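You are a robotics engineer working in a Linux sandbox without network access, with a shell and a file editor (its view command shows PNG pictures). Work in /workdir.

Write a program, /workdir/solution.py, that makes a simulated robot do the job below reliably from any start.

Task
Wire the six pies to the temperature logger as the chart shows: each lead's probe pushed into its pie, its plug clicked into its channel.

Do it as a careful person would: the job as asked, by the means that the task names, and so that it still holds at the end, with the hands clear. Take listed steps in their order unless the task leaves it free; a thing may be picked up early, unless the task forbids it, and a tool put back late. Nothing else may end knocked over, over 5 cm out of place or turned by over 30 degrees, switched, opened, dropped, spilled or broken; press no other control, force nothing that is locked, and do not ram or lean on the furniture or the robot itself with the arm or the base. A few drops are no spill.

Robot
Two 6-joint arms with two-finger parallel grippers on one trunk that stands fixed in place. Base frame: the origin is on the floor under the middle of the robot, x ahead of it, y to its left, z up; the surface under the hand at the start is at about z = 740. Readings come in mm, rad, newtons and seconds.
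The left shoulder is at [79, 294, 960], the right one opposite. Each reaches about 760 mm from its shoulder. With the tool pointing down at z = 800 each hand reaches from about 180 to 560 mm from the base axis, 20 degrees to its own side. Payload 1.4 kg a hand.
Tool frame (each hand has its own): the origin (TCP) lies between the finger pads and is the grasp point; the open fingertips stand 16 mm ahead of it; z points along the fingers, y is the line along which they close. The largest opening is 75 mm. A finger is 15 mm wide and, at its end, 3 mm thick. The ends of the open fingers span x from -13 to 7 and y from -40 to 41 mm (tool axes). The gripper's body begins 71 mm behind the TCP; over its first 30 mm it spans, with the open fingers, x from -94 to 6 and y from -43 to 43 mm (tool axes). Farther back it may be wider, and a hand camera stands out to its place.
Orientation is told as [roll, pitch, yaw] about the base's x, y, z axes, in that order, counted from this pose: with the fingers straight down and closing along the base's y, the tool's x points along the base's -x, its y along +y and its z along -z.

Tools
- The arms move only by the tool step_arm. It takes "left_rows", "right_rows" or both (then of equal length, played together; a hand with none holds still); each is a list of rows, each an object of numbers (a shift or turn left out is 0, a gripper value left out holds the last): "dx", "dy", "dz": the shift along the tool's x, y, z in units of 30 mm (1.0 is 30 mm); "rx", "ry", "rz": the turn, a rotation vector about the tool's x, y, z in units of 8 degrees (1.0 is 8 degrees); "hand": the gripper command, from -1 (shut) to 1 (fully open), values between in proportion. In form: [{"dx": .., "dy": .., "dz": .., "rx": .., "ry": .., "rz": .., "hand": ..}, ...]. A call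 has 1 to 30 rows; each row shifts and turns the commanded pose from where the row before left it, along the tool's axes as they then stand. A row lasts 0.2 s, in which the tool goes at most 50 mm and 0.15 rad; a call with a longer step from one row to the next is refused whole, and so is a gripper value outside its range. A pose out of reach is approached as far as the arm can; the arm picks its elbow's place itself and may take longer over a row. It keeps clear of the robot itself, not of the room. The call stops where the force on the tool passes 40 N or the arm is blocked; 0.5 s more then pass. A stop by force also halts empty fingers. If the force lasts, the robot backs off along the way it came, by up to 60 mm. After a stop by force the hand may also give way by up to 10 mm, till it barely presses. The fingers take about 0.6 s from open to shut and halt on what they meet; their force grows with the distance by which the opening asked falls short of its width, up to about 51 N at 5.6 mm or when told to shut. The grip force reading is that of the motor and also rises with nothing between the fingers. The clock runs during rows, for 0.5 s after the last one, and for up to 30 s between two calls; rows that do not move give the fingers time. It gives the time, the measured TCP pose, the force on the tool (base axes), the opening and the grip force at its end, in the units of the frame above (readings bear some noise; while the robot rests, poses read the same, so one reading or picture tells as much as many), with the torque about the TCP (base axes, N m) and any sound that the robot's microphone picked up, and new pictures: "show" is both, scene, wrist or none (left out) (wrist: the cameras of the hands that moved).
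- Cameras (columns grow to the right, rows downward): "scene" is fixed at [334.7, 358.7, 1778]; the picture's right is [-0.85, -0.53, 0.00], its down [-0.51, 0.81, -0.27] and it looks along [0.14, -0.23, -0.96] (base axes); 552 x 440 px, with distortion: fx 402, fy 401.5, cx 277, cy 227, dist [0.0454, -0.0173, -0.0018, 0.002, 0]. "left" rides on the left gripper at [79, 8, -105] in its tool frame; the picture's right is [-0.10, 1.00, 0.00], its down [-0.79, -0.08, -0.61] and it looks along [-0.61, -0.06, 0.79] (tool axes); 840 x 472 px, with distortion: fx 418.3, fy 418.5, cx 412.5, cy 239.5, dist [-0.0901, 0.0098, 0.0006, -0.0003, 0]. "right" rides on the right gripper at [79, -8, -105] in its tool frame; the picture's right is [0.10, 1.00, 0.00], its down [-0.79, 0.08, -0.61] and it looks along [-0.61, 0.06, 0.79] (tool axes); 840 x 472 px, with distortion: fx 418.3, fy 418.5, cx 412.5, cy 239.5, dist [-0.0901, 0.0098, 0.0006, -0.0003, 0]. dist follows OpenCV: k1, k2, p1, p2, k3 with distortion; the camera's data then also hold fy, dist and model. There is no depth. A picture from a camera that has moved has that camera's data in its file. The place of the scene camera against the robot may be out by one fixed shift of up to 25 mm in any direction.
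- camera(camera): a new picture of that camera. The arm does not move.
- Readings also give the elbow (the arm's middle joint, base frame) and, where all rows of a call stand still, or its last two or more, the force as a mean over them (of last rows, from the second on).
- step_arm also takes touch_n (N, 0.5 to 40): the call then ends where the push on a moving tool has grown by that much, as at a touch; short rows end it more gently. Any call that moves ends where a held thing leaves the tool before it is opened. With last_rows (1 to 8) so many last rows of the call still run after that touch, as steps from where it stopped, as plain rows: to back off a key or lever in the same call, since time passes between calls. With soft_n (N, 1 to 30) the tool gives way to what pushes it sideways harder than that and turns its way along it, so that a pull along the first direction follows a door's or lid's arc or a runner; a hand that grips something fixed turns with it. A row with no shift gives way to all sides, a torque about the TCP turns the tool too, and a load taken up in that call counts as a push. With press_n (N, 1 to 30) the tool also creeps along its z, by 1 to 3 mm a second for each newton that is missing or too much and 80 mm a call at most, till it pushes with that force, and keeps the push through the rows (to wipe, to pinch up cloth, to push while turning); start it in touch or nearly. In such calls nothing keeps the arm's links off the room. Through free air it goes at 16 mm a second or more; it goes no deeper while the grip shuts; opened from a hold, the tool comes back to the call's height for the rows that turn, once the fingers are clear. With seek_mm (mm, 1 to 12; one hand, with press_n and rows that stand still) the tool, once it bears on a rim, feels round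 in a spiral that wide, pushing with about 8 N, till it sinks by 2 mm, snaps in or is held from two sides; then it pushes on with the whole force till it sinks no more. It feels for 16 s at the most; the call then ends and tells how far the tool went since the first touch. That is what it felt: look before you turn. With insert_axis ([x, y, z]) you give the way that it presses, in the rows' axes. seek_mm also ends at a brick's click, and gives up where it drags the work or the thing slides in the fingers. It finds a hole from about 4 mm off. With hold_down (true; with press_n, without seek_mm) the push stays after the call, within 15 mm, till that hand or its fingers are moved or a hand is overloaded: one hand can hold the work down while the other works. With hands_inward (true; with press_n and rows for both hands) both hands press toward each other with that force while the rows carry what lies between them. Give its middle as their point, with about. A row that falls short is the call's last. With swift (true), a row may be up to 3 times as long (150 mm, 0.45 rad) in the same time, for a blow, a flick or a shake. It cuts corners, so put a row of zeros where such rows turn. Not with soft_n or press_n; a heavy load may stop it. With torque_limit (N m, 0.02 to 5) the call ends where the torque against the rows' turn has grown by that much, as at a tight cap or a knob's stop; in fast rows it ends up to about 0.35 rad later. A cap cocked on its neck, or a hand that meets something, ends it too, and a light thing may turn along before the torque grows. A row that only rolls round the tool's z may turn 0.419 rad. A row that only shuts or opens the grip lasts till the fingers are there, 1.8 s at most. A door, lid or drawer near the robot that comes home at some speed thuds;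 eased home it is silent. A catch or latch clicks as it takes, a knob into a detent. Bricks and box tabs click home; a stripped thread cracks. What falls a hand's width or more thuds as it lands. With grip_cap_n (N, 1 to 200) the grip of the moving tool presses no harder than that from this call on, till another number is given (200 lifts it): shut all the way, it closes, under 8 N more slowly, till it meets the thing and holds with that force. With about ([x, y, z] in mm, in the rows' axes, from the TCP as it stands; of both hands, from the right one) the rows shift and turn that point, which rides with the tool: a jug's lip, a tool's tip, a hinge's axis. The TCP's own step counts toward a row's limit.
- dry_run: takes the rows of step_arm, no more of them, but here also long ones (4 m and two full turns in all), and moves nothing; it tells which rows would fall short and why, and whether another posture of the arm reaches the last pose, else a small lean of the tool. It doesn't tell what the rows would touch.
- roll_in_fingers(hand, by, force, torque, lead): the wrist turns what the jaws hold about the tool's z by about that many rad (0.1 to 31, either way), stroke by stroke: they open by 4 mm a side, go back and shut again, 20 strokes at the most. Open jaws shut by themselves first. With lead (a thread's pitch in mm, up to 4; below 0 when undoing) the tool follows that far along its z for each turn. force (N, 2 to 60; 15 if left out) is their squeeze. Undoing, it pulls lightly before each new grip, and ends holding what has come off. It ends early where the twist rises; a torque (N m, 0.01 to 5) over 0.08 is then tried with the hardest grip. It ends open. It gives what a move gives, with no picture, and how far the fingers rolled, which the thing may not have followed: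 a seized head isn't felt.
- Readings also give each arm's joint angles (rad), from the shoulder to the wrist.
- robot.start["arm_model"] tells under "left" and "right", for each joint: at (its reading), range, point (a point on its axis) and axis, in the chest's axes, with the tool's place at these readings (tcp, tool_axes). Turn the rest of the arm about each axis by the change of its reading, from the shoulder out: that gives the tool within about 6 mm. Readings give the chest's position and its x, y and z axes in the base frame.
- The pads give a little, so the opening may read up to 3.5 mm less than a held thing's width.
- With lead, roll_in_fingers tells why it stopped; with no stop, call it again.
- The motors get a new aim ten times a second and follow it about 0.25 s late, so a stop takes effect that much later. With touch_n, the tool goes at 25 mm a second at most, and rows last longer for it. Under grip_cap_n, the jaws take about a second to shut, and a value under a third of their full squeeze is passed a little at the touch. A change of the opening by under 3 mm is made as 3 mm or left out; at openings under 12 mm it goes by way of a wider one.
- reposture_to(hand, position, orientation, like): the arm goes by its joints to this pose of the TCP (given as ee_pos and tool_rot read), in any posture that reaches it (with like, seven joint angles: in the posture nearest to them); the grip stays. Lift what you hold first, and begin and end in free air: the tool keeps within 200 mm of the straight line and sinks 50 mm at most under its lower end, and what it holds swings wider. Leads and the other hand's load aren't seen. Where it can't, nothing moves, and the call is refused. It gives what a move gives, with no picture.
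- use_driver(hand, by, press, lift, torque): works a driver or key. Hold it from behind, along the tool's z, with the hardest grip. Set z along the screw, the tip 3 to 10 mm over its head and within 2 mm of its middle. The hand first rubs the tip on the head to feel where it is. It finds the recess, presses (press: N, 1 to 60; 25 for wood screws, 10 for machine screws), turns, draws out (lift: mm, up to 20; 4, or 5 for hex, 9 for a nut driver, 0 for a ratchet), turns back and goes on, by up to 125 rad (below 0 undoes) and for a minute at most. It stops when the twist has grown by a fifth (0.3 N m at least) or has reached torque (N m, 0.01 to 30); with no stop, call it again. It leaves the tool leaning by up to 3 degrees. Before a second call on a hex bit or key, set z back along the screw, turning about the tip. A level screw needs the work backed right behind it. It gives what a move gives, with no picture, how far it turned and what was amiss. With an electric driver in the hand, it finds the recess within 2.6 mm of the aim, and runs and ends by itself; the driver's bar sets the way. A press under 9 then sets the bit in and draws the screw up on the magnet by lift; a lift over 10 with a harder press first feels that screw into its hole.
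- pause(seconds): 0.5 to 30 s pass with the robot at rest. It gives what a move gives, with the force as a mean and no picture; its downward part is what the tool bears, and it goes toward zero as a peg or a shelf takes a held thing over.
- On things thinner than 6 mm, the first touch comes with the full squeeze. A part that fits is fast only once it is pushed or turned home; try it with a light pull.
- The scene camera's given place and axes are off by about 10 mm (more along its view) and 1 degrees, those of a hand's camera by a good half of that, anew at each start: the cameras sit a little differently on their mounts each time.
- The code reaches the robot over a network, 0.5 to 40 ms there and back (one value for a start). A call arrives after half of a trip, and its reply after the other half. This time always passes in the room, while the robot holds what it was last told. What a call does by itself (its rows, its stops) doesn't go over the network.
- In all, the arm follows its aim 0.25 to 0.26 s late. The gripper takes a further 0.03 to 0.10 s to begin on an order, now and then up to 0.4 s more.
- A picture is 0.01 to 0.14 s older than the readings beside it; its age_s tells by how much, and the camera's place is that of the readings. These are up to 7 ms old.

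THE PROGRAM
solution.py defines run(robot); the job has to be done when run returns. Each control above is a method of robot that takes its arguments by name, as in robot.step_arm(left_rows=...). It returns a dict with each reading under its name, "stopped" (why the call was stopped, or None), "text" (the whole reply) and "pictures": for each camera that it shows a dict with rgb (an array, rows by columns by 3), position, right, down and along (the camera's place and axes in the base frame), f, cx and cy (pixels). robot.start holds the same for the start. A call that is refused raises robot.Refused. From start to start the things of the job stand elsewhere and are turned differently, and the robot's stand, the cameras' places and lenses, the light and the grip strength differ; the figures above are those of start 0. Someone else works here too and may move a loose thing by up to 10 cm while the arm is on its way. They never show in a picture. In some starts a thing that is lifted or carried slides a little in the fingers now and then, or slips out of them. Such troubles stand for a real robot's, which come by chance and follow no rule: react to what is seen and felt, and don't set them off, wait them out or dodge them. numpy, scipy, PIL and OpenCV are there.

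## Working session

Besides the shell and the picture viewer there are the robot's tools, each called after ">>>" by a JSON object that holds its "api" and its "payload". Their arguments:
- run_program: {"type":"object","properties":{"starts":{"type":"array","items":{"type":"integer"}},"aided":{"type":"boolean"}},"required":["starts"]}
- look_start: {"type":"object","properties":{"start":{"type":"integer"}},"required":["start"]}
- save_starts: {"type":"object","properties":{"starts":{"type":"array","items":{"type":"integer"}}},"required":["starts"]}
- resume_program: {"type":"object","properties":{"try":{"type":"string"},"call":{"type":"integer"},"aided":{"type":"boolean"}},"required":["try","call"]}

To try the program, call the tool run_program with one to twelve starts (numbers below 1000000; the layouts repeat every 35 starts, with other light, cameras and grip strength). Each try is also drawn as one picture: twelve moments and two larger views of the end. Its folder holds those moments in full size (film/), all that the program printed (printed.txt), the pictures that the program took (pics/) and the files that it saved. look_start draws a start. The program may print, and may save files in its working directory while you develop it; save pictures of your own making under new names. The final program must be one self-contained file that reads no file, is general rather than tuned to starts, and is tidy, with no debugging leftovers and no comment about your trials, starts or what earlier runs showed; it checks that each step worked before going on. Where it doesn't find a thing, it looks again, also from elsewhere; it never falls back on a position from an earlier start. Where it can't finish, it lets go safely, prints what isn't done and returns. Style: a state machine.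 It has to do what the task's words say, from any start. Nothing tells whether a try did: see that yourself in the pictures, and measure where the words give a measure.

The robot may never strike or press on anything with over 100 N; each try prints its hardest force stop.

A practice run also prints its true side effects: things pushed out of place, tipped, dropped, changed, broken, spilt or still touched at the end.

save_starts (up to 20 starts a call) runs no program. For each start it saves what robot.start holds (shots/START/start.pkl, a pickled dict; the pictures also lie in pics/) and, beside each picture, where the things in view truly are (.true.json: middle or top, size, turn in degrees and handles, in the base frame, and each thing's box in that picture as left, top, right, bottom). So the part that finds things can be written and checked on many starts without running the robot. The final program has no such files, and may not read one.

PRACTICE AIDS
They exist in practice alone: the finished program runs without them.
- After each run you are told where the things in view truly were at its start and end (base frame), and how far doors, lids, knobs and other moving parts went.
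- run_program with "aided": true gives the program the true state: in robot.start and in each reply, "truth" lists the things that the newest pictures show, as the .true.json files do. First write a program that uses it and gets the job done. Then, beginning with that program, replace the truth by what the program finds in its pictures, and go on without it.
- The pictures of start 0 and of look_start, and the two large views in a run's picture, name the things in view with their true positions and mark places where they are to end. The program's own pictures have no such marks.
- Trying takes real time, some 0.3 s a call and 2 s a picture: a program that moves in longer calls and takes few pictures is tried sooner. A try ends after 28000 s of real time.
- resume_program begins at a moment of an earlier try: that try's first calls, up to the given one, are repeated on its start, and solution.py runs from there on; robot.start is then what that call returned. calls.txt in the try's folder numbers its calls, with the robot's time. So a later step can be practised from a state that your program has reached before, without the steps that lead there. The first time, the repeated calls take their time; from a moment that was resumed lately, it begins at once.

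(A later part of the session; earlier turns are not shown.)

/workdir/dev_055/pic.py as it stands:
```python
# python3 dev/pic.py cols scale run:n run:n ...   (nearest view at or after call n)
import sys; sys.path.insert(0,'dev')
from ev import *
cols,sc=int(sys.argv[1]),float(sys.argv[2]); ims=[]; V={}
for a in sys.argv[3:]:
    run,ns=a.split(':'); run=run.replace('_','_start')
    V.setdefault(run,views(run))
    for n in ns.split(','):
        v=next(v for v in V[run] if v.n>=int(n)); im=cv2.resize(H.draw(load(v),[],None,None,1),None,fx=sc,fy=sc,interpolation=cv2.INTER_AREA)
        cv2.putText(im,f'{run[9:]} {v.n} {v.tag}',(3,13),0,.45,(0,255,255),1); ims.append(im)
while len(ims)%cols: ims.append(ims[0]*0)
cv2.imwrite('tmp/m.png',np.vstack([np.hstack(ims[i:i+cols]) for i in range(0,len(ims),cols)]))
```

>>> {"api": "run_program", "payload": {"starts": [631,632,635,638,639,640,642,644,645,646,647,648], "aided": true}}

```text
start 631: the program ran to its end; ended at 971 s after 1062 calls; force stops 0; side effects: none; picture: runs/059_start631/film.png
truly, at the start (base frame, mm): red lead middle [410.0, 470.0, 743.0]; red probe middle [276.0, 465.0, 746.0], turned -80.0 degrees; red plug middle [288.0, 429.0, 746.0], turned -80.0 degrees; blue lead middle [503.0, 339.0, 744.0]; blue probe middle [375.0, 386.0, 746.0], turned -102.0 degrees; blue plug middle [378.0, 345.0, 746.0], turned -106.0 degrees; green lead middle [436.0, 317.0, 743.0]; green probe middle [303.0, 304.0, 746.0], turned -76.0 degrees; green plug middle [317.0, 269.0, 746.0], turned -77.0 degrees; black lead middle [473.0, -164.0, 743.0]; black probe middle [342.0, -135.0, 746.0], turned -94.0 degrees; black plug middle [345.0, -174.0, 746.0], turned -94.0 degrees; white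 lead middle [365.0, -208.0, 743.0]; white probe middle [238.0, -165.0, 746.0], turned -101.0 degrees; white plug middle [237.0, -203.0, 746.0], turned -101.0 degrees; purple lead middle [431.0, -257.0, 744.0]
truly, at the end (base frame, mm): red lead middle [392.0, 131.0, 829.0]; red probe middle [292.0, 143.0, 798.0], turned -151.0 degrees; red plug middle [472.0, 88.0, 807.0], turned 136.0 degrees; blue lead middle [471.0, 76.0, 833.0]; blue probe middle [374.0, 139.0, 798.0], turned -104.0 degrees; blue plug middle [472.0, 16.0, 807.0], turned -50.0 degrees; green lead middle [412.0, 100.0, 829.0]; green probe middle [287.0, 61.0, 798.0], turned 60.0 degrees; green plug middle [472.0, 160.0, 807.0], turned -120.0 degrees; black lead middle [432.0, 151.0, 819.0]; black probe middle [369.0, 57.0, 798.0], turned -30.0 degrees; black plug middle [472.0, 124.0, 807.0], turned -46.0 degrees; white lead middle [407.0, 27.0, 819.0]; white probe middle [283.0, -21.0, 798.0], turned -53.0 degrees; white plug middle [472.0, 52.0, 807.0], turned -34.0 degrees; purple lead middle [423.0, -24.0, 820.0]
all six pies are wired

start 632: the program ran to its end; ended at 995 s after 1082 calls; force stops 0; side effects: none; picture: runs/059_start632/film.png
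truly, at the start (base frame, mm): red lead middle [527.0, 357.0, 744.0]; red probe middle [400.0, 395.0, 746.0], turned -97.0 degrees; red plug middle [398.0, 360.0, 746.0], turned -98.0 degrees; blue lead middle [461.0, 359.0, 743.0]; blue probe middle [343.0, 296.0, 746.0], turned -54.0 degrees; blue plug middle [370.0, 269.0, 746.0], turned -54.0 degrees; green lead middle [406.0, 145.0, 743.0]; green probe middle [290.0, 212.0, 746.0], turned -112.0 degrees; green plug middle [281.0, 175.0, 746.0], turned -112.0 degrees; black lead middle [411.0, -266.0, 743.0]; black probe middle [282.0, -230.0, 746.0], turned -97.0 degrees; black plug middle [283.0, -269.0, 746.0], turned -97.0 degrees; white lead middle [420.0, -354.0, 743.0]; white probe middle [289.0, -326.0, 746.0], turned -94.0 degrees; white plug middle [292.0, -364.0, 746.0], turned -94.0 degrees; purple lead middle [522.0, -450.0, 743.0]
truly, at the end (base frame, mm): red lead middle [353.0, 12.0, 839.0]; red probe middle [231.0, 51.0, 798.0], turned -116.0 degrees; red plug middle [416.0, -14.0, 807.0], turned -17.0 degrees; blue lead middle [382.0, -35.0, 823.0]; blue plug middle [418.0, -86.0, 807.0], turned -21.0 degrees; green lead middle [322.0, 35.0, 827.0]; green plug middle [414.0, 58.0, 807.0], turned -85.0 degrees; black lead middle [422.0, 36.0, 824.0]; black probe middle [319.0, -24.0, 798.0], turned -23.0 degrees; black plug middle [415.0, 22.0, 807.0], turned -35.0 degrees; white lead middle [352.0, -25.0, 832.0]; white probe middle [243.0, -112.0, 798.0], turned -26.0 degrees; white plug middle [417.0, -50.0, 807.0], turned -38.0 degrees; purple lead middle [379.0, -51.0, 831.0]; purple probe middle [325.0, -106.0, 798.0], turned -91.0 degrees; purple plug middle [419.0, -122.0, 807.0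], turned -75.0 degrees
all six pies are wired

start 635: the program ran to its end; ended at 993 s after 1054 calls; force stops 0; side effects: none; picture: runs/059_start635/film.png
truly, at the start (base frame, mm): red lead middle [557.0, 320.0, 743.0]; red probe middle [450.0, 402.0, 746.0], turned -119.0 degrees; red plug middle [437.0, 365.0, 746.0], turned -119.0 degrees; blue lead middle [498.0, 238.0, 743.0]; blue probe middle [380.0, 301.0, 746.0], turned -110.0 degrees; blue plug middle [373.0, 264.0, 746.0], turned -110.0 degrees; green lead middle [440.0, 161.0, 743.0]; green probe middle [309.0, 191.0, 746.0], turned -94.0 degrees; green plug middle [312.0, 152.0, 746.0], turned -94.0 degrees; black lead middle [576.0, -204.0, 743.0]; black probe middle [442.0, -206.0, 746.0], turned -81.0 degrees; black plug middle [454.0, -243.0, 746.0], turned -81.0 degrees; white lead middle [571.0, -337.0, 743.0]; white probe middle [443.0, -298.0, 746.0], turned -98.0 degrees; white plug middle [443.0, -336.0, 746.0], turned -98.0 degrees; purple lead middle [514.0, -440.0, 743.0]
truly, at the end (base frame, mm): red lead middle [456.0, 13.0, 829.0]; red probe middle [348.0, 69.0, 798.0], turned -123.0 degrees; red plug middle [520.0, -19.0, 807.0], turned -51.0 degrees; blue lead middle [512.0, -19.0, 823.0]; blue probe middle [428.0, 52.0, 798.0], turned -111.0 degrees; blue plug middle [519.0, -91.0, 807.0], turned -48.0 degrees; green lead middle [444.0, 55.0, 819.0]; green probe middle [330.0, -11.0, 798.0], turned -151.0 degrees; green plug middle [521.0, 53.0, 807.0], turned -99.0 degrees; black lead middle [482.0, 55.0, 815.0]; black probe middle [410.0, -28.0, 798.0], turned -66.0 degrees; black plug middle [521.0, 17.0, 807.0], turned -37.0 degrees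; white lead middle [439.0, -31.0, 826.0]; white probe middle [313.0, -91.0, 798.0], turned -65.0 degrees; white plug middle [520.0, -55.0, 807.0], turned -44.0 degrees; purple lead middle [471.0, -113.0, 819.0]
all six pies are wired

start 638: the program ran to its end; ended at 1044 s after 1090 calls; force stops 0; side effects: none; picture: runs/059_start638/film.png
truly, at the start (base frame, mm): red lead middle [516.0, 541.0, 743.0]; red probe middle [382.0, 555.0, 746.0], turned -88.0 degrees; red plug middle [390.0, 517.0, 746.0], turned -88.0 degrees; blue lead middle [413.0, 394.0, 744.0]; blue probe middle [282.0, 396.0, 746.0], turned 85.0 degrees; blue plug middle [296.0, 354.0, 746.0], turned 108.0 degrees; green lead middle [418.0, 320.0, 743.0]; green probe middle [288.0, 296.0, 746.0], turned -74.0 degrees; green plug middle [300.0, 270.0, 746.0], turned -75.0 degrees; black lead middle [528.0, -141.0, 743.0]; black probe middle [399.0, -105.0, 746.0], turned -97.0 degrees; black plug middle [400.0, -144.0, 746.0], turned -97.0 degrees; white lead middle [490.0, -244.0, 743.0]; white probe middle [361.0, -207.0, 746.0], turned -97.0 degrees; white plug middle [362.0, -246.0, 746.0], turned -98.0 degrees; purple lead middle [471.0, -331.0, 743.0]
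truly, at the end (base frame, mm): red lead middle [410.0, 90.0, 832.0]; red probe middle [299.0, 143.0, 798.0], turned -129.0 degrees; red plug middle [477.0, 71.0, 807.0], turned -54.0 degrees; blue lead middle [445.0, 62.0, 822.0]; blue probe middle [378.0, 123.0, 798.0], turned 41.0 degrees; blue plug middle [471.0, 0.0, 807.0], turned -142.0 degrees; green lead middle [381.0, 128.0, 823.0]; green probe middle [279.0, 64.0, 798.0], turned 111.0 degrees; green plug middle [483.0, 143.0, 807.0], turned -89.0 degrees; black lead middle [412.0, 124.0, 830.0]; black probe middle [359.0, 43.0, 822.0], turned 145.0 degrees; black plug middle [480.0, 107.0, 807.0], turned -55.0 degrees; white lead middle [392.0, 49.0, 832.0]; white probe middle [259.0, -15.0, 798.0], turned -22.0 degrees; white plug middle [474.0, 36.0, 807.0], turned -3.0 degrees; purple lead middle [413.0, -27.0, 818.0]
enter: the black probe is not in the fingers
regrip: the black probe is not in the fingers
push: the black probe has left the fingers
push: the black probe has left the fingers
not done: the black probe

start 639: the program ran to its end; ended at 975 s after 1048 calls; force stops 0; side effects: none; picture: runs/059_start639/film.png
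truly, at the start (base frame, mm): red lead middle [462.0, 472.0, 743.0]; red probe middle [330.0, 446.0, 746.0], turned -71.0 degrees; red plug middle [348.0, 412.0, 746.0], turned -71.0 degrees; blue lead middle [550.0, 265.0, 743.0]; blue probe middle [450.0, 354.0, 746.0], turned -123.0 degrees; blue plug middle [434.0, 319.0, 746.0], turned -123.0 degrees; green lead middle [565.0, 188.0, 748.0]; green probe middle [445.0, 242.0, 746.0], turned -112.0 degrees; green plug middle [437.0, 205.0, 746.0], turned -112.0 degrees; black lead middle [523.0, -217.0, 743.0]; black probe middle [393.0, -183.0, 746.0], turned -96.0 degrees; black plug middle [395.0, -221.0, 746.0], turned -96.0 degrees; white lead middle [437.0, -298.0, 743.0]; white probe middle [305.0, -275.0, 746.0], turned -91.0 degrees; white plug middle [310.0, -313.0, 746.0], turned -91.0 degrees; purple lead middle [611.0, -400.0, 743.0]
truly, at the end (base frame, mm): red lead middle [464.0, 89.0, 840.0]; red probe middle [347.0, 119.0, 798.0], turned -109.0 degrees; red plug middle [526.0, 52.0, 807.0], turned 16.0 degrees; blue lead middle [522.0, 47.0, 830.0]; blue probe middle [429.0, 116.0, 798.0], turned -100.0 degrees; blue plug middle [529.0, -19.0, 807.0], turned -79.0 degrees; green lead middle [453.0, 38.0, 837.0]; green probe middle [344.0, 37.0, 798.0], turned -173.0 degrees; green plug middle [522.0, 125.0, 808.0], turned -97.0 degrees; black lead middle [479.0, 124.0, 813.0]; black probe middle [426.0, 34.0, 798.0], turned -53.0 degrees; black plug middle [524.0, 89.0, 807.0], turned -30.0 degrees; white lead middle [453.0, 32.0, 824.0]; white probe middle [340.0, -44.0, 798.0], turned -60.0 degrees; white plug middle [528.0, 17.0, 807.0], turned -6.0 degrees; purple lead middle [492.0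, -48.0, 819.0]
all six pies are wired

start 640: the program ran to its end; ended at 1302 s after 1372 calls; force stops 0; side effects: none; picture: runs/059_start640/film.png
truly, at the start (base frame, mm): red lead middle [430.0, 549.0, 743.0]; red probe middle [296.0, 533.0, 746.0], turned -75.0 degrees; red plug middle [312.0, 498.0, 746.0], turned -75.0 degrees; blue lead middle [583.0, 425.0, 744.0]; blue probe middle [443.0, 440.0, 746.0], turned -87.0 degrees; blue plug middle [465.0, 405.0, 746.0], turned -95.0 degrees; green lead middle [506.0, 376.0, 743.0]; green probe middle [375.0, 390.0, 746.0], turned -88.0 degrees; green plug middle [378.0, 352.0, 746.0], turned -86.0 degrees; black lead middle [464.0, -61.0, 743.0]; black probe middle [333.0, -89.0, 746.0], turned -69.0 degrees; black plug middle [353.0, -123.0, 746.0], turned -69.0 degrees; white lead middle [583.0, -205.0, 743.0]; white probe middle [455.0, -166.0, 746.0], turned -98.0 degrees; white plug middle [455.0, -205.0, 746.0], turned -98.0 degrees; purple lead middle [544.0, -283.0, 743.0]
truly, at the end (base frame, mm): red lead middle [405.0, 290.0, 782.0]; red probe middle [352.0, 221.0, 798.0], turned -91.0 degrees; red plug middle [324.0, 425.0, 746.0], turned -156.0 degrees; blue lead middle [528.0, 161.0, 828.0]; blue probe middle [433.0, 214.0, 798.0], turned -87.0 degrees; blue plug middle [534.0, 74.0, 807.0], turned -69.0 degrees; green lead middle [439.0, 215.0, 823.0]; green probe middle [345.0, 139.0, 798.0], turned 138.0 degrees; green plug middle [531.0, 218.0, 807.0], turned -81.0 degrees; black lead middle [505.0, 215.0, 811.0]; black probe middle [426.0, 133.0, 798.0], turned -100.0 degrees; black plug middle [532.0, 182.0, 807.0], turned 35.0 degrees; white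 lead middle [457.0, 134.0, 833.0]; white probe middle [338.0, 58.0, 798.0], turned -57.0 degrees; white plug middle [533.0, 110.0, 807.0], turned -25.0 degrees; purple lead middle [488.0, 53.0, 820.0]
enter: the black probe does not find its hole
enter: the purple probe does not find its hole
enter: the purple probe is not in the fingers
not done: the red plug

start 642: the program ran to its end; ended at 113 s after 114 calls; force stops 0; side effects: none; picture: runs/059_start642/film.png
truly, at the start (base frame, mm): red lead middle [474.0, 350.0, 743.0]; red probe middle [359.0, 439.0, 746.0], turned -122.0 degrees; red plug middle [364.0, 391.0, 746.0], turned -125.0 degrees; blue lead middle [487.0, 319.0, 744.0]; blue probe middle [358.0, 350.0, 746.0], turned -95.0 degrees; blue plug middle [358.0, 313.0, 746.0], turned -99.0 degrees; green lead middle [483.0, 187.0, 743.0]; green probe middle [373.0, 264.0, 746.0], turned -117.0 degrees; green plug middle [362.0, 227.0, 746.0], turned -117.0 degrees; black lead middle [652.0, -192.0, 742.0]; black probe middle [535.0, -177.0, 746.0], turned -71.0 degrees; black plug middle [553.0, -212.0, 746.0], turned -71.0 degrees; white lead middle [464.0, -174.0, 742.0]; white probe middle [339.0, -154.0, 746.0], turned -58.0 degrees; white plug middle [364.0, -183.0, 746.0], turned -58.0 degrees; purple lead middle [575.0, -448.0, 743.0]
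truly, at the end (base frame, mm): red lead middle [474.0, 350.0, 743.0]; red probe middle [359.0, 439.0, 746.0], turned -122.0 degrees; red plug middle [364.0, 391.0, 746.0], turned -125.0 degrees; blue lead middle [487.0, 319.0, 744.0]; blue probe middle [358.0, 350.0, 746.0], turned -95.0 degrees; blue plug middle [358.0, 313.0, 746.0], turned -99.0 degrees; green lead middle [483.0, 187.0, 743.0]; green probe middle [373.0, 264.0, 746.0], turned -117.0 degrees; black lead middle [652.0, -192.0, 742.0]; black probe middle [535.0, -177.0, 746.0], turned -71.0 degrees; black plug middle [553.0, -212.0, 746.0], turned -71.0 degrees; white lead middle [464.0, -174.0, 742.0]; white probe middle [339.0, -154.0, 746.0], turned -58.0 degrees; white plug middle [364.0, -183.0, 746.0], turned -58.0 degrees; purple lead middle [575.0, -448.0, 743.0]; purple probe middle [451.0, -398.0, 746.0], turned -104.0 degrees
survey: the right camera does not see enough of the holes
survey: the right camera does not see enough of the holes
not done: all of the wiring

start 644: the program ran to its end; ended at 998 s after 1101 calls; force stops 0; side effects: none; picture: runs/059_start644/film.png
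truly, at the start (base frame, mm): red lead middle [548.0, 406.0, 743.0]; red probe middle [414.0, 399.0, 746.0], turned -79.0 degrees; red plug middle [427.0, 363.0, 746.0], turned -79.0 degrees; blue lead middle [463.0, 213.0, 743.0]; blue probe middle [329.0, 226.0, 746.0], turned -87.0 degrees; blue plug middle [337.0, 188.0, 746.0], turned -87.0 degrees; green lead middle [590.0, 133.0, 742.0]; green probe middle [486.0, 136.0, 746.0], turned -86.0 degrees; green plug middle [495.0, 99.0, 746.0], turned -86.0 degrees; black lead middle [507.0, -284.0, 743.0]; black probe middle [379.0, -244.0, 746.0], turned -99.0 degrees; black plug middle [379.0, -283.0, 746.0], turned -99.0 degrees; white lead middle [402.0, -384.0, 743.0]; white probe middle [297.0, -300.0, 746.0], turned -120.0 degrees; white plug middle [283.0, -336.0, 746.0], turned -120.0 degrees; purple lead middle [479.0, -544.0, 743.0]
truly, at the end (base frame, mm): red lead middle [455.0, -47.0, 842.0]; red probe middle [350.0, 9.0, 798.0], turned -119.0 degrees; red plug middle [520.0, -51.0, 807.0], turned -54.0 degrees; blue lead middle [503.0, -81.0, 836.0]; blue probe middle [431.0, 7.0, 798.0], turned -117.0 degrees; blue plug middle [519.0, -123.0, 807.0], turned -48.0 degrees; green lead middle [469.0, -9.0, 838.0]; green probe middle [347.0, -72.0, 798.0], turned -155.0 degrees; green plug middle [521.0, 21.0, 807.0], turned -107.0 degrees; black lead middle [499.0, 11.0, 820.0]; black probe middle [429.0, -75.0, 798.0], turned -64.0 degrees; black plug middle [520.0, -15.0, 807.0], turned -37.0 degrees; white lead middle [460.0, -130.0, 809.0]; white probe middle [345.0, -154.0, 798.0], turned -62.0 degrees; white plug middle [519.0, -87.0, 807.0], turned -19.0 degrees; purple lead middle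 [493.0, -173.0, 817.0]
all six pies are wired

start 645: the program ran to its end; ended at 1013 s after 1076 calls; force stops 0; side effects: none; picture: runs/059_start645/film.png
truly, at the start (base frame, mm): red lead middle [542.0, 354.0, 743.0]; red probe middle [424.0, 418.0, 746.0], turned -110.0 degrees; red plug middle [417.0, 380.0, 746.0], turned -110.0 degrees; blue lead middle [419.0, 281.0, 743.0]; blue probe middle [300.0, 343.0, 746.0], turned -109.0 degrees; blue plug middle [293.0, 305.0, 746.0], turned -109.0 degrees; green lead middle [521.0, 197.0, 743.0]; green probe middle [413.0, 272.0, 746.0], turned -123.0 degrees; green plug middle [398.0, 237.0, 746.0], turned -123.0 degrees; black lead middle [566.0, -195.0, 743.0]; black probe middle [432.0, -208.0, 746.0], turned -76.0 degrees; black plug middle [447.0, -243.0, 746.0], turned -76.0 degrees; white lead middle [457.0, -297.0, 743.0]; white probe middle [324.0, -282.0, 746.0], turned -88.0 degrees; white plug middle [331.0, -320.0, 746.0], turned -88.0 degrees; purple lead middle [522.0, -483.0, 743.0]
truly, at the end (base frame, mm): red lead middle [455.0, 63.0, 838.0]; red probe middle [329.0, 87.0, 798.0], turned -111.0 degrees; red plug middle [522.0, 38.0, 807.0], turned 16.0 degrees; blue lead middle [506.0, 44.0, 835.0]; blue probe middle [411.0, 92.0, 798.0], turned -106.0 degrees; blue plug middle [522.0, -34.0, 807.0], turned 100.0 degrees; green lead middle [463.0, 40.0, 823.0]; green probe middle [335.0, 5.0, 798.0], turned 35.0 degrees; green plug middle [522.0, 110.0, 807.0], turned -95.0 degrees; black lead middle [489.0, 100.0, 819.0]; black probe middle [416.0, 11.0, 798.0], turned -57.0 degrees; black plug middle [522.0, 74.0, 807.0], turned -54.0 degrees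; white lead middle [453.0, 11.0, 824.0]; white probe middle [340.0, -77.0, 798.0], turned -62.0 degrees; white plug middle [522.0, 2.0, 807.0], turned -9.0 degrees; purple lead middle [490.0, -85.0, 814.0]
all six pies are wired

start 646: the program ran to its end; ended at 1012 s after 1088 calls; force stops 0; side effects: none; picture: runs/059_start646/film.png
truly, at the start (base frame, mm): red lead middle [526.0, 412.0, 743.0]; red probe middle [393.0, 397.0, 746.0], turned -76.0 degrees; red plug middle [408.0, 362.0, 746.0], turned -76.0 degrees; blue lead middle [506.0, 307.0, 743.0]; blue probe middle [373.0, 328.0, 746.0], turned -91.0 degrees; blue plug middle [379.0, 290.0, 746.0], turned -91.0 degrees; green lead middle [488.0, 131.0, 743.0]; green probe middle [383.0, 203.0, 746.0], turned -128.0 degrees; green plug middle [364.0, 169.0, 746.0], turned -128.0 degrees; black lead middle [483.0, -208.0, 744.0]; black probe middle [347.0, -206.0, 746.0], turned -71.0 degrees; black plug middle [365.0, -240.0, 746.0], turned -71.0 degrees; white lead middle [382.0, -225.0, 743.0]; white probe middle [249.0, -245.0, 746.0], turned -73.0 degrees; white plug middle [266.0, -280.0, 746.0], turned -73.0 degrees; purple lead middle [381.0, -463.0, 743.0]
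truly, at the end (base frame, mm): red lead middle [379.0, -40.0, 843.0]; red plug middle [475.0, -14.0, 807.0], turned -21.0 degrees; blue lead middle [444.0, -19.0, 831.0]; blue probe middle [367.0, 52.0, 798.0], turned -113.0 degrees; blue plug middle [469.0, -86.0, 807.0], turned -138.0 degrees; green lead middle [417.0, 38.0, 832.0]; green probe middle [288.0, -33.0, 798.0], turned -126.0 degrees; green plug middle [481.0, 57.0, 807.0], turned -103.0 degrees; black lead middle [457.0, 48.0, 821.0]; black probe middle [370.0, -30.0, 798.0], turned -56.0 degrees; black plug middle [478.0, 21.0, 807.0], turned -64.0 degrees; white lead middle [406.0, -33.0, 829.0]; white probe middle [291.0, -115.0, 798.0], turned -46.0 degrees; white plug middle [472.0, -51.0, 807.0], turned -72.0 degrees; purple lead middle [447.0, -131.0, 802.0]; purple probe middle [373.0, -112.0, 798.0], turned -106.0 degrees
all six pies are wired

start 647: the program ran to its end; ended at 988 s after 1059 calls; force stops 0; side effects: none; picture: runs/059_start647/film.png
truly, at the start (base frame, mm): red lead middle [462.0, 435.0, 743.0]; red probe middle [329.0, 451.0, 746.0], turned -88.0 degrees; red plug middle [336.0, 413.0, 746.0], turned -88.0 degrees; blue lead middle [467.0, 363.0, 743.0]; blue probe middle [333.0, 368.0, 746.0], turned -84.0 degrees; blue plug middle [343.0, 331.0, 746.0], turned -84.0 degrees; green lead middle [474.0, 279.0, 743.0]; green probe middle [346.0, 242.0, 746.0], turned -65.0 degrees; green plug middle [367.0, 210.0, 746.0], turned -65.0 degrees; black lead middle [441.0, -189.0, 743.0]; black probe middle [317.0, -138.0, 746.0], turned -104.0 degrees; black plug middle [314.0, -176.0, 746.0], turned -104.0 degrees; white lead middle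 [358.0, -270.0, 743.0]; white probe middle [224.0, -265.0, 746.0], turned -84.0 degrees; white plug middle [234.0, -302.0, 746.0], turned -84.0 degrees; purple lead middle [424.0, -428.0, 743.0]
truly, at the end (base frame, mm): red lead middle [368.0, 86.0, 833.0]; red probe middle [252.0, 117.0, 798.0], turned -156.0 degrees; red plug middle [425.0, 47.0, 807.0], turned -20.0 degrees; blue lead middle [421.0, 46.0, 835.0]; blue probe middle [334.0, 118.0, 798.0], turned -118.0 degrees; blue plug middle [428.0, -25.0, 807.0], turned -45.0 degrees; green lead middle [356.0, 33.0, 827.0]; green probe middle [253.0, 35.0, 798.0], turned 105.0 degrees; green plug middle [423.0, 119.0, 807.0], turned -94.0 degrees; black lead middle [386.0, 125.0, 814.0]; black probe middle [335.0, 36.0, 798.0], turned -43.0 degrees; black plug middle [424.0, 83.0, 807.0], turned -25.0 degrees; white lead middle [364.0, -2.0, 818.0]; white probe middle [254.0, -47.0, 798.0], turned -16.0 degrees; white plug middle [427.0, 11.0, 810.0], turned -32.0 degrees; purple lead middle [403.0, -49.0, 822.0]
all six pies are wired

start 648: the program ran to its end; ended at 987 s after 1058 calls; force stops 1, the hardest at 40 N; side effects: none; picture: runs/059_start648/film.png
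truly, at the start (base frame, mm): red lead middle [452.0, 355.0, 743.0]; red probe middle [318.0, 367.0, 746.0], turned -87.0 degrees; red plug middle [326.0, 329.0, 746.0], turned -87.0 degrees; blue lead middle [470.0, 254.0, 743.0]; blue probe middle [337.0, 238.0, 746.0], turned -75.0 degrees; blue plug middle [353.0, 203.0, 746.0], turned -75.0 degrees; green lead middle [495.0, 129.0, 742.0]; green probe middle [374.0, 142.0, 746.0], turned -95.0 degrees; green plug middle [376.0, 103.0, 746.0], turned -95.0 degrees; black lead middle [408.0, -271.0, 743.0]; black probe middle [274.0, -278.0, 746.0], turned -79.0 degrees; black plug middle [288.0, -314.0, 746.0], turned -79.0 degrees; white lead middle [444.0, -400.0, 743.0]; white probe middle [317.0, -355.0, 746.0], turned -107.0 degrees; white plug middle [318.0, -391.0, 746.0], turned -101.0 degrees; purple lead middle [495.0, -450.0, 743.0]
truly, at the end (base frame, mm): red lead middle [398.0, 6.0, 832.0]; red probe middle [296.0, 21.0, 798.0], turned -158.0 degrees; red plug middle [472.0, -62.0, 807.0], turned 134.0 degrees; blue lead middle [438.0, -81.0, 819.0]; blue probe middle [378.0, 15.0, 798.0], turned -119.0 degrees; blue plug middle [472.0, -134.0, 807.0], turned -133.0 degrees; green lead middle [393.0, -73.0, 841.0]; green probe middle [291.0, -61.0, 798.0], turned 170.0 degrees; green plug middle [472.0, 10.0, 807.0], turned -124.0 degrees; black lead middle [452.0, 9.0, 816.0]; black probe middle [373.0, -66.0, 798.0], turned -60.0 degrees; black plug middle [472.0, -26.0, 807.0], turned -67.0 degrees; white lead middle [412.0, -145.0, 812.0]; white probe middle [286.0, -143.0, 798.0], turned -41.0 degrees; white plug middle [472.0, -98.0, 807.0], turned -47.0 degrees; purple lead middle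 [460.0, -149.0, 820.0]
all six pies are wired
```

```bash
cd /workdir; cat runs/059_start642/log.txt | cut -c1-200 | head -60; cat dev/p4_survey.py
```

```text
[0 0] STATE survey cpu0
[42 33] calibrated left 10 34.90929894840832
[51 42] odd view 4 3 65.7158655838843
[53 46] odd view 4 3 42.33830485748159
[55 50] odd view 4 4 48.887152727634884
[63 56] odd view 5 4 48.88886280557201
[63 56] calibrated right 4 48.88886280557201
[63 56] TROUBLE the right camera does not see enough of the holes
[63 56] STATE survey cpu6
[92 86] calibrated left 10 7.27373882541306
[101 95] odd view 4 3 58.02326281117735
[103 99] odd view 4 3 45.1721073630974
[105 103] odd view 4 3 18.37280000336675
[111 108] odd view 4 3 18.372202309135734
[113 110] odd view 4 3 18.368841308051643
[113 110] calibrated right 3 18.368841308051643
[113 110] TROUBLE the right camera does not see enough of the holes
[113 110] STATE survey cpu12
[113 110] STATE finish cpu12


# ---------------------------------------------------------------- survey

def home_pose(arm):
    return np.array([270.0, arm.side * 350, 950]), leaning(0, 0)


def go_home(rig, *arms):
    rig.drive({arm: arm.path([home_pose(arm)]) for arm in arms or rig.arms})
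    for arm in arms or rig.arms:
        if not arm.in_step:
            arm.get_in_step()


def nearest_in_reach(arm, p, R, toward):
    """The first pose with some room to the joints' limits on the way from (p, R) to another pose."""
    share = np.linspace(0, 1, 11)[:, None]
    ps, Rs = p + share * (toward[0] - p), R @ rot(share * rotvec(R.T @ toward[1]))
    good = arm.room(ps, Rs) > .04
    k = np.argmax(good) if good.any() else -1
    return ps[k], Rs[k]


def viewpoint(arm, target, distance, yaw, tilt, ahead=0.0, outward=0.0):
    """A pose near the one whose camera sees target from this far, some degrees above its fingertips.

    The hand may also lean outward, to its own side of the robot."""
    R = rot([-arm.side * np.radians(outward), 0, 0]) @ leaning(yaw, tilt)
    camera = arm.mount[0]
    sight = about_y(ahead) @ unit(FINGERTIP * [1, 0, 1] - camera)
    p = target - R @ (camera + distance * sight)
    radial = heading(target - arm.base)
    easy = arm.base * [1, 1, 0] + about_z(radial) @ [340, 0, min(p[2], 930)]
    return nearest_in_reach(arm, p, R, (easy, leaning(radial, max(tilt, 15))))


def measure_hands(rig):
    """Find where each camera sits by its fingertips, seen against the table at several openings."""
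    for shift, opening in ((0, 75), (25, 45), (50, 75), (-25, 45), (75, 60), (-50, 75), (100, 45)):
        arms = [arm for arm in rig.arms if len(arm.fingertips) < 7]
        if not arms:
            return
        poses = {arm: (home_pose(arm)[0] + [abs(shift) + 30, arm.side * shift, -30], leaning(0, 0)) for arm in arms}
        rig.drive({arm: arm.path([pose]) for arm, pose in poses.items()}, opening)
        for arm in arms:
            arm.measure_fingertips(arm.look())
    if min(len(arm.fingertips) for arm in rig.arms) < 3:
        raise Trouble("the fingertips are not seen")


def holes_from_here(arm, kind, middle, half, adjust=lambda view: None):
    """Places of the holes seen with the fingers open and shut, which hide different parts of the picture."""
    found = []
    for opening in (0, FULL_OPENING) if arm.width < 30 else (FULL_OPENING, 0):
        if abs(arm.width - opening) > 5:
            arm.stay(opening=opening)
        view = arm.look()
        adjust(view)
        for point in find_holes(view, kind, middle, half):
            if all(norm(point - other) > 4 for other in found):
                found.append(point)
        yield np.reshape(found, (-1, 3))


def pattern_pose(model, found, middle, reach, tolerance):
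    """(x, y, yaw) of a pattern of six holes if all of them are among those found."""
    pairs = match_pattern(model + np.r_[middle[:2], 0], found, reach, .45, tolerance)
    if len(pairs) < 6:
        return None
    points = found[[pairs[k] for k in range(6)]]
    centre = points.mean(0)
    factor = np.vdot(model @ [1, 1j, 0], (points - centre) @ [1, 1j, 0]) / np.sum(model ** 2)
    return np.r_[centre[:2], np.degrees(np.angle(factor))] if abs(abs(factor) - 1) < .17 else None


def find_tin(rig):
    for x, y in ((340, 30), (270, 30), (410, 30), (340, 120), (340, -60), (420, 120), (260, -60)):
        arm = rig.left if y > 0 else rig.right
        if abs(rig.other(arm).pose[0][1]) < 280:
            go_home(rig, rig.other(arm))
        arm.move(viewpoint(arm, np.array([x, y, PIE_Z]), 320, 0, 0, ahead=3))
        for found in holes_from_here(arm, "pie", (350, 30), (220, 300)):
            rig.tin = pattern_pose(PIE_GRID, found, (350, 30), 300, 10)
            if rig.tin is not None:
                return arm
    raise Trouble("the tin is not found")


def find_logger(rig, arm):
    rig.logger = rig.tin + [150, 0, 0]
    guess = np.r_[rig.logger[:2], PIE_Z]

    def adjust(view):
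        found = find_holes(view, "pie", rig.tin, (130, 160))
        pairs = match_pattern(rig.holes[:6], found, 38, .15, 7)
        if len(pairs) >= 4:
            rig.fit_view(view, rig.holes[list(pairs)], view.project(found[list(pairs.values())]))

    for dy, yaw, distance, ahead in ((0, -10, 290, -5), (30, -25, 270, 0), (-30, 0, 260, 4), (0, -35, 240, 6)):
        arm.move(viewpoint(arm, guess + [0, dy, 0], distance, arm.side * yaw, 0, ahead))
        for found in holes_from_here(arm, "socket", guess, (100, 200), adjust):
            pose = pattern_pose(SOCKET_ROW, found, guess, 130, 3.5)
            if pose is not None:
                rig.logger = pose
                return
    raise Trouble("the logger is not found")


def drop_odd_view(rig, arm):
    """Leave out a view that is at odds with the others, as when a joint's play happened to lie on the other side."""
    views = arm.sightings

    def strain_without(odd):
        arm.sightings = [view for view in views if view is not odd]
        rig.calibrate()
        return arm.errors.strain + 20 * (odd is not None)

    strain_without(min(views + [None], key=strain_without))
    H.log("odd view", len(views), len(arm.sightings), arm.errors.strain)  # dev


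def calibrate_arm(rig, arm):
    """Look at tin and logger from postures like those of the work."""
    tin, logger = np.r_[rig.tin[:2], PIE_Z], np.r_[rig.logger[:2], SOCKET_Z]
    between = (2 * tin + logger) / 3
    radial = heading(between - arm.base)
    s = arm.side
    looks = [(between, 300, -s * 10, 0, 3), (between, 270, radial, 10, 5), (tin, 270, -s * 5, -12, 6),
             (tin, 260, radial - s * 40, 5, 8), (between + [0, s * 130, 0], 290, s * 10, 0, 0),
             (between, 270, -s * 85, 15, 8), (between, 280, radial - s * 25, 45, 16), (tin, 230, radial, 35, 10),
             (logger, 220, radial + s * 10, 35, 5), (between, 290, s * 15, 30, 12)]
    for look in looks:
        arm.move(viewpoint(arm, *look), opening=0)
        view = arm.look()
        if len(rig.identify_holes(view, *((60, .18) if len(arm.sightings) < 2 else (25, .1)))) >= 4:
            arm.sightings.append(view)
            rig.calibrate()
            if len(arm.sightings) > 3 and arm.errors.strain > 35:
                drop_odd_view(rig, arm)
    H.log("calibrated", arm.name, len(arm.sightings), arm.errors.strain)  # dev
    if len(arm.sightings) < 5:
        raise Trouble("the %s camera does not see enough of the holes" % arm.name)


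class Top:
    """The top of the tin or of the logger, with the look by which it is found again if it is moved."""

    STEP = 1.5
    # The kinds of hole and of end, the index of the first hole, their pattern, the height and the outline.
    SHAPES = {"tin": ("pie", "probe", 0, PIE_GRID, PIE_Z, (-96, 81, -128, 128)),
              "logger": ("socket", "plug", 6, SOCKET_ROW, SOCKET_Z, (-34, 62, -127, 127))}

    def __init__(self, rig, name, views):
        self.rig, self.name = rig, name
        self.first_place, self.pushes = self.pose[:2].copy(), 0
        self.kind, self.end_kind, self.first, self.pattern, self.z, self.outline = self.SHAPES[name]
        detail, weight = np.moveaxis([self.patch(view, self.detail(view), self.pose, 0) for view in views], 1, 0)
        self.look = np.float32(detail.sum(0) / (weight.sum(0) + .5))

    @property
    def pose(self):
        return getattr(self.rig, self.name)

    def local(self, point):
        return (point - np.r_[self.pose[:2], 0]) @ about_z(self.pose[2])

    def distance(self, point):
        """How far from the outline a point is, seen from above; below 0 inside it."""
        return box_distance(self.local(point)[:2], np.array(self.outline[::2]), np.array(self.outline[1::2]))

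    def detail(self, view):
        """The picture's brightness or, for the tin, warmth; and where the hand leaves it in view."""
        red, green, blue = cv2.split(np.log(view.rgb + np.float32(15)))
        return np.dstack([green if self.name == "logger" else red - blue, 1 - silhouette(view, own_hand(view))])

    def patch(self, view, detail, pose, margin):
        """The contrasts on the top as it would be at a pose, and their weights."""
        x0, x1, y0, y1 = self.outline + margin * np.array([-1, 1, -1, 1])
        values, seen = view.sample(placed(plane_grid(x0, x1, y0, y1, 0, self.STEP), pose, self.z), detail)
        level, weight = values[..., 0], values[..., 1] * seen
        blur = lambda sigma: cv2.GaussianBlur(level * weight, (0, 0), sigma) / (cv2.GaussianBlur(weight, (0, 0), sigma) + 1e-3)
        return np.tanh(3 * (blur(1) - blur(7 if self.name == "logger" else 22))) * weight, weight

    def matches(self, view, reach=114):
        """The present pose and then those at which the view shows the top best, each with its score."""
        detail, turns, scores = self.detail(view), np.arange(-24, 25, 3), []
        overlap = lambda a, b: cv2.matchTemplate(a, b, cv2.TM_CCORR)
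        for degrees in turns:
            new, weight = self.patch(view, detail, self.pose + [0, 0, degrees], reach)
            energy = overlap(new ** 2, np.ones_like(self.look)) * (overlap(weight, self.look ** 2) + .3 * np.sum(self.look ** 2))
            scores.append(overlap(new, self.look) / np.sqrt(np.maximum(energy, 1)))
        scores, middle = np.array(scores), int(reach / self.STEP)
        yield self.pose, scores[len(turns) // 2, middle - 1:middle + 2, middle - 1:middle + 2].max()
        for _ in range(3):
            k, i, j = np.unravel_index(scores.argmax(), scores.shape)
            pose = self.pose + [0, 0, turns[k]]
            pose[:2] = placed(np.array([i - middle, j - middle, 0]) * self.STEP, pose, 0)[:2]
            yield pose, scores[k, i, j]
            scores[:, max(i - 12, 0):i + 13, max(j - 12, 0):j + 13] = 0

    def is_taken(self, k):
        return self.first + k in self.rig.standing

    def holes_at(self, pose, found, taken=False, within=5.0):
        """{index in the pattern: place} of the free holes, or the taken ones, that were found near their places at a pose."""
        gaps = norm(found - placed(self.pattern, pose, self.z)[:, None])
        return {k: found[row.argmin()] for k, row in enumerate(gaps) if self.is_taken(k) == taken and np.any(row < within)}

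    def shift_to(self, pose):
        return norm(placed(self.pattern, pose, 0) - placed(self.pattern, self.pose, 0)).max()

    def track(self, view):
        """Take note if a view from above shows that the top has been moved.

        It looks much the same when shifted by the holes' spacing, so the free and the taken holes have a say."""
        found = find_holes(view, self.kind, self.pose, (170, 220))

        def merit(pose, score):
            votes = len(self.holes_at(pose, found)) - len(self.holes_at(pose, found, taken=True))
            doubt = 0 if pose is self.pose else np.interp(self.shift_to(pose), (0, 25), (.06, .22))
            H.log("match", self.name, pose - self.pose, f"{score:.2f} votes {votes} doubt {doubt:.2f}")  # dev
            return max(score, .22) + .07 * votes - doubt

        pose = max(self.matches(view), key=lambda match: merit(*match))[0]
        seen = self.holes_at(pose, found)
        indices, places = list(seen), np.reshape(list(seen.values()), (-1, 3))
        misfit = lambda x: np.r_[(placed(self.pattern[indices], pose + x, self.z) - places).ravel() / .5, x / [3, 3, 1]]
        pose = pose + least_squares(misfit, np.zeros(3), loss="soft_l1").x
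        if self.shift_to(pose) > 7:
            H.log("MOVED", self.name, pose - self.pose, indices)  # dev
            setattr(self.rig, self.name, pose)

    def marks(self, view, holes):
        """Pairs of an index in the pattern and a ray on which that hole may lie: a free hole's, or a standing end's."""
        found = find_holes(view, self.kind, holes.mean(0), (100, 130))
        marks = [(norm(holes - place).argmin(), place) for place in found if norm(holes - place).min() < 26]
        marks = [(k, place) for k, place in marks if not self.is_taken(k)]
        for k in filter(self.is_taken, range(6)):
            colour = self.rig.standing[self.first + k]
            if colour != "white":
                end = standing_end(view, colour, self.end_kind, holes[k], (9, 11))
                marks += [(k, end.front)] * int(end.quality > .45 and end.seen > .6)
        return [(k, unit(place - view.pos)) for k, place in marks]

    def sight(self, view, index, expected):
        """Where a hole is by a view's reckoning, even if only its neighbours show; None if they do not."""
        target = index - self.first
        around = (self.pattern - self.pattern[target]) @ about_z(self.pose[2]).T
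        marks = self.marks(view, expected + around)

        def gaps(x, chosen):
            holes = expected + x[:3] + around @ about_z(x[3]).T - view.pos
            return np.reshape([np.cross(marks[m][1], holes[marks[m][0]]) for m in chosen], (-1, 3))

        def fit(chosen):
            prior = lambda x: np.r_[np.arcsinh(x[[0, 1, 3]] / [3.5, 3.5, 1.5]), x[2] / 2.5]     # it may have been moved
            return least_squares(lambda x: np.r_[gaps(x, chosen).ravel() / .6, prior(x)], np.zeros(4))

        every = range(len(marks))
        groups = {tuple(np.flatnonzero(norm(gaps(fit(set(pair)).x, every)) < 1.8))
                  for pair in itertools.combinations_with_replacement(every, 2)}
        best, hole = 2.4, None
        for group in groups:
            result = fit(group)
            if 4 * len(group) - result.cost > best:
                best, hole = 4 * len(group) - result.cost, expected + result.x[:3]
                for ray in (marks[m][1] for m in group if marks[m][0] == target):
                    hole = view.pos + ray * (ray @ (hole - view.pos))
                self.told = [int(marks[m][0]) for m in group], result.x  # dev
        H.log("marks", target, [int(k) for k, _ in marks], *((self.told + (f"merit {best:.1f}",)) if hole is not None else ()))  # dev
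        return hole


def look_over(rig):
    """Look at tin and logger from above, to find them again if they have been moved; the taken holes that are empty.

    From straight above, a dark end can pass for a hole, so an empty one has to show from two sides."""
    arm, empty = rig.left if rig.tin[1] > 0 else rig.right, set()
    for top in rig.tops:
        suspects = set(range(6))
        for distance, outward in ((320, 0), (260, 22)):
            arm.move(viewpoint(arm, np.r_[top.pose[:2], top.z], distance, -10 * arm.side, 0, 8, outward), opening=0)
            view = arm.look()
            if not outward:
                top.track(view)
            suspects &= set(top.holes_at(top.pose, find_holes(view, top.kind, top.pose, (100, 130)), taken=True))
            H.draw(view, [], "over", sc=1)  # dev
            if not suspects:
                break
        empty |= {top.first + k for k in suspects}
    go_home(rig, arm)
    H.log("empty", empty)  # dev
    return empty


def survey(rig):
    """Find tin and logger, and calibrate both arms on them."""
    for arm in rig.arms:
        arm.sightings = []
    go_home(rig)
    measure_hands(rig)
    first = find_tin(rig)
    find_logger(rig, first)
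    for arm in (first, rig.other(first)):
        calibrate_arm(rig, arm)
        go_home(rig, arm)
    if not rig.row_is_known():
        raise Trouble("the sockets are never seen all together")
    views = rig.left.sightings + rig.right.sightings
    rig.tops = Top(rig, "tin", views), Top(rig, "logger", views)
    for arm in rig.arms: arm.sightings = []  # dev
```

```bash
cd /workdir; sed -n 290,384p dev/p2_arm.py; grep -n -A75 "^def find_holes" dev/p1_geom.py; grep -h "calibrated" runs/05[0-9]*/log.txt | awk '{print $4,$5,int($6)}' | sort | awk '{printf "%s %s %s; ",$1,$2,$3}'; python3 dev/pic.py 4 .45 059_642:45,47,49,51,53,55,57,59,61,63,24,28
```

```text
    def holes_at(tin, logger):
        return np.vstack([placed(PIE_GRID, tin, PIE_Z), placed(SOCKET_ROW, logger, SOCKET_Z)])

    def boxes(self):
        """Pose, lowest and highest corner of the tin, its pies, the logger and the chart behind it."""
        return [(self.tin, [-96, -128, TABLE_Z], [81, 128, 777]), (self.tin, [-74, -115, 777], [74, 115, 795]),
                (self.logger, [-30, -123, TABLE_Z], [60, 123, SOCKET_Z]), (self.logger, [85, -165, TABLE_Z], [150, 165, 950])]

    def clearance(self, points):
        """Distance of points from the boxes and the standing ends; below 0 inside them."""
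        distances = []
        for hole in self.holes[list(self.standing)]:
            offset = points - hole
            offset[..., 2] = np.maximum(offset[..., 2] - 42, 0)
            distances.append(norm(offset) - BODY_RADIUS)
        for pose, low, high in self.boxes():
            distances.append(box_distance((points - [pose[0], pose[1], 0]) @ about_z(pose[2]), low, high))
        return np.min(distances, 0)

    def calibrate(self):
        """Fit both arms' errors and the places of tin and logger to everything that was measured."""
        size = len(Errors.MEAN)
        data = []
        for arm in self.arms:
            views = arm.sightings
            seen = [(i, k, uv) for i, view in enumerate(views) for k, uv in view.holes.items()]
            stack = lambda get: np.array([get(view) for view in views])
            posture = Posture(arm.kin, stack(lambda v: v.q), stack(lambda v: v.direction)) if views else None
            data.append((posture, stack(lambda v: v.read_pose[0]), stack(lambda v: v.read_pose[1]),
                         [np.array(c) for c in zip(*seen)], [np.array(c) for c in zip(*arm.fingertips)]))
        places = np.r_[self.tin, self.logger]

        def misfit(x, which):
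            posture, p, R, seen, tips = data[which]
            scaled = x[6 + which * size:][:size]
            errors, parts = Errors(Errors.MEAN + scaled * Errors.SPREAD), [np.zeros((0, 2))]
            if seen:
                p, R = errors.correct(posture, *errors.mounted(p, R))
                index, hole, uv = seen
                points = self.holes_at(x[:3], x[3:6])[hole]
                parts.append((self.lens.pixels(turn(inverse(R[index]), points - p[index])) - uv) / .7)
            if tips:
                p, R = errors.mounted(*self.arms[which].mount)
                parts.append((self.lens.pixels((tips[0] - p) @ R) - tips[1]) / .5)
            return np.r_[np.vstack(parts).ravel(), scaled]

        x = np.concatenate([places] + [(arm.errors.values - Errors.MEAN) / Errors.SPREAD for arm in self.arms])
        for _ in range(8):
            normal, gradient = np.diag(np.r_[np.full(6, 1e-3), np.zeros(2 * size)]), np.zeros(len(x))
            for which in (0, 1):
                free = np.r_[:6, 6 + which * size:6 + (which + 1) * size]
                r = misfit(x, which)
                J = np.array([misfit(x + 1e-3 * (np.arange(len(x)) == k), which) - r for k in free]) / 1e-3
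                trust = np.r_[1 / (1 + r[:-size] ** 2 / 16), np.ones(size)]
                normal[np.ix_(free, free)] += J * trust @ J.T
                gradient[free] += J * trust @ r
            step = np.linalg.solve(normal, gradient)
            x = x - step
            if np.abs(step).max() < .05:
                break
        self.tin, self.logger = x[:3], x[3:6]
        for which, arm in enumerate(self.arms):
            arm.errors = Errors(Errors.MEAN + x[6 + which * size:][:size] * Errors.SPREAD)
            for view in arm.sightings:
                arm.locate(view)

    def fit_view(self, view, points, pixels, spread=(30, 6)):
        """Correct a view's pose by known points; the largest misfit in pixels."""
        p, R = view.pos, view.R

        def misfit(x):
            view.pos, view.R = p + x[:3], rot(np.radians(x[3:])) @ R
            return np.r_[(view.project(points) - pixels).ravel() / .3, x / np.repeat(spread, 3)]

        misfit(least_squares(misfit, np.zeros(6)).x)
        return norm(view.project(points) - pixels).max()

    def row_is_known(self):
        return any(max(view.holes) > 5 for arm in self.arms for view in arm.sightings)

    def identify_holes(self, view, reach, warp):
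        """Set view.holes = {index in self.holes: pixel} for the holes that the view shows.

        A part of the row of sockets counts only where it cannot be mistaken for another part."""
        holes, view.holes = self.holes, {}
        for first, kind, half in ((0, "pie", (85, 115)), (6, "socket", (45, 110))):
            pattern = holes[first:first + 6]
            found = find_holes(view, kind, pattern.mean(0), np.add(half, max(reach, 25)))
            pairs = match_pattern(pattern, found, reach, warp, 3 + 30 * warp)
            if len(pairs) >= (3 if kind == "pie" or reach < SOCKET_PITCH / 2 else 6):
                view.holes.update({first + k: view.project(found[j]) for k, j in pairs.items()})
                self.fit_view(view, holes[list(view.holes)], np.array(list(view.holes.values())))
                reach = 14
            reach = reach if self.row_is_known() else 60
        return view.holes
263:def find_holes(view, kind, middle, half):
264-    """Places of the round holes of pies (grey on crust) or sockets (dark on white) in a patch."""
265-    step = .7
266-    z = PIE_Z if kind == "pie" else SOCKET_Z
267-    grid = plane_grid(middle[0] - half[0], middle[0] + half[0], middle[1] - half[1], middle[1] + half[1], z, step)
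268-    image, seen = view.sample(grid)
269-    red, green, blue = cv2.split(cv2.GaussianBlur(image.astype(np.float32) + 3, (0, 0), .6 / step))
270-    warmth = (red - blue) / (red + blue)
271-    if kind == "pie":
272-        level, fits, kernel = red - blue, seen & (warmth > .2), ring_kernel(4.8 / step, 8 / step)
273-    else:
274-        level, fits, kernel = green, seen & (warmth < .22) & (green > 45), ring_kernel(5.3 / step, 6.3 / step)
275-    around = cv2.erode(level * fits, kernel)
276-    score = (around - level) / np.maximum(cv2.dilate(level, kernel), 5) * (around > 8)
277-    n = int(4.5 / step)
278-    offsets = np.stack(np.mgrid[-n:n + 1, -n:n + 1], -1)
279-    holes = []
280-    for i, j in np.argwhere((score == cv2.dilate(score, np.ones((11, 11)))) & (score > .2)):
281-        if n <= i < score.shape[0] - n and n <= j < score.shape[1] - n:
282-            depth = (around[i, j] - level[i - n:i + n + 1, j - n:j + n + 1]) / (around[i, j] - level[i, j])
283-            weight = np.clip(depth - .25, 0, .5) * (norm(offsets) <= n)
284-            if 2 * step * np.sqrt(np.sum(weight > .25) / np.pi) > 2.9:
285-                holes.append(grid[i, j] + np.r_[step * np.tensordot(weight, offsets) / weight.sum(), 0])
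286-    return np.reshape(holes, (-1, 3))
287-
288-
289-def match_pattern(model, found, reach, warp, tolerance):
290-    """Pairs {model index: found index} under the best shift (up to reach) and turn or scale (up to warp)."""
291-    model, found = model[:, 0] + 1j * model[:, 1], found[:, 0] + 1j * found[:, 1]
292-    best, pairs = 0, {}
293-    for i, j in itertools.combinations(range(len(model)), 2):
294-        factor = (found[:, None] - found[None]) / (model[i] - model[j])
295-        for a, b in np.argwhere(np.abs(factor - 1) < warp):
296-            moved = (model - model[i]) * factor[a, b] + found[a]
297-            shift = abs(moved.mean() - model.mean())
298-            gaps = np.abs(moved[:, None] - found[None])
299-            near = gaps.min(1) < tolerance
300-            score = near.sum() - gaps.min(1)[near].sum() / tolerance / 3 - .4 * shift / reach
301-            if shift < reach and score > best:
302-                best, pairs = score, {k: gaps[k].argmin() for k in np.flatnonzero(near)}
303-    return pairs
304-
305-
306-def find_fingertip(rgb, guess):
307-    """Pixel of the tip of a dark finger that points up the picture near guess, or None."""
308-    x0, y0 = int(guess[0]) - 50, int(guess[1]) - 55
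309-    patch = cv2.GaussianBlur(rgb[y0:y0 + 135, x0:x0 + 100].astype(np.float32), (0, 0), .7).max(-1)
310-    patch = cv2.resize(patch, None, fx=4, fy=4, interpolation=cv2.INTER_CUBIC)
311-    dark, light = np.percentile(patch[-120:], 12), np.median(patch[:240])
312-    mask = cv2.morphologyEx((patch < .55 * dark + .45 * light).astype(np.uint8), cv2.MORPH_OPEN, np.ones((7, 7)))
313-    count, labels, stats, _ = cv2.connectedComponentsWithStats(mask)
314-    rooted = [i for i in range(1, count) if stats[i, 1] + stats[i, 3] == mask.shape[0]]
315-    if not rooted or light < 1.8 * dark:
316-        return None
317-    mask = labels == max(rooted, key=lambda i: stats[i, 4])
318-    top = np.argmax(mask.sum(1) >= 12)
319-    if not 8 <= top < len(mask) - 140:
320-        return None
321-    labels = cv2.connectedComponents(np.uint8(mask[top:top + 141]))[1]
322-    wedge = labels == labels[0].max()
323-    widths = wedge[::20].sum(1) / 4          # they grow steadily on a finger, but not on a lead or its end
324-    if not (8 < widths[2] < 21 and 14 < widths[5] < 40 and np.diff(widths).min() > .4):
325-        return None
326-    column = np.nonzero(wedge[8:20])[1].mean()
327-    return np.array([x0, y0]) + (np.array([column, top]) + .5) / 4 - .5
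left 10 13; left 10 13; left 10 14; left 10 14; left 10 15; left 10 15; left 10 15; left 10 16; left 10 16; left 10 17; left 10 17; left 10 17; left 10 18; left 10 18; left 10 19; left 10 19; left 10 19; left 10 20; left 10 20; left 10 23; left 10 23; left 10 23; left 10 24; left 10 28; left 10 28; left 10 30; left 10 32; left 10 34; left 10 7; left 10 9; left 10 9; left 9 12; left 9 12; left 9 14; left 9 20; left 9 21; left 9 31; right 10 14; right 10 14; right 10 15; right 10 15; right 10 16; right 10 16; right 10 16; right 10 16; right 10 16; right 10 17; right 10 18; right 10 18; right 10 18; right 10 19; right 10 19; right 10 21; right 10 21; right 10 22; right 10 22; right 10 22; right 10 23; right 10 23; right 10 23; right 10 24; right 10 25; right 10 26; right 10 27; right 10 27; right 10 28; right 10 28; right 10 33; right 10 37; right 3 18; right 4 48; right 8 26; right 9 13; right 9 26; 
```

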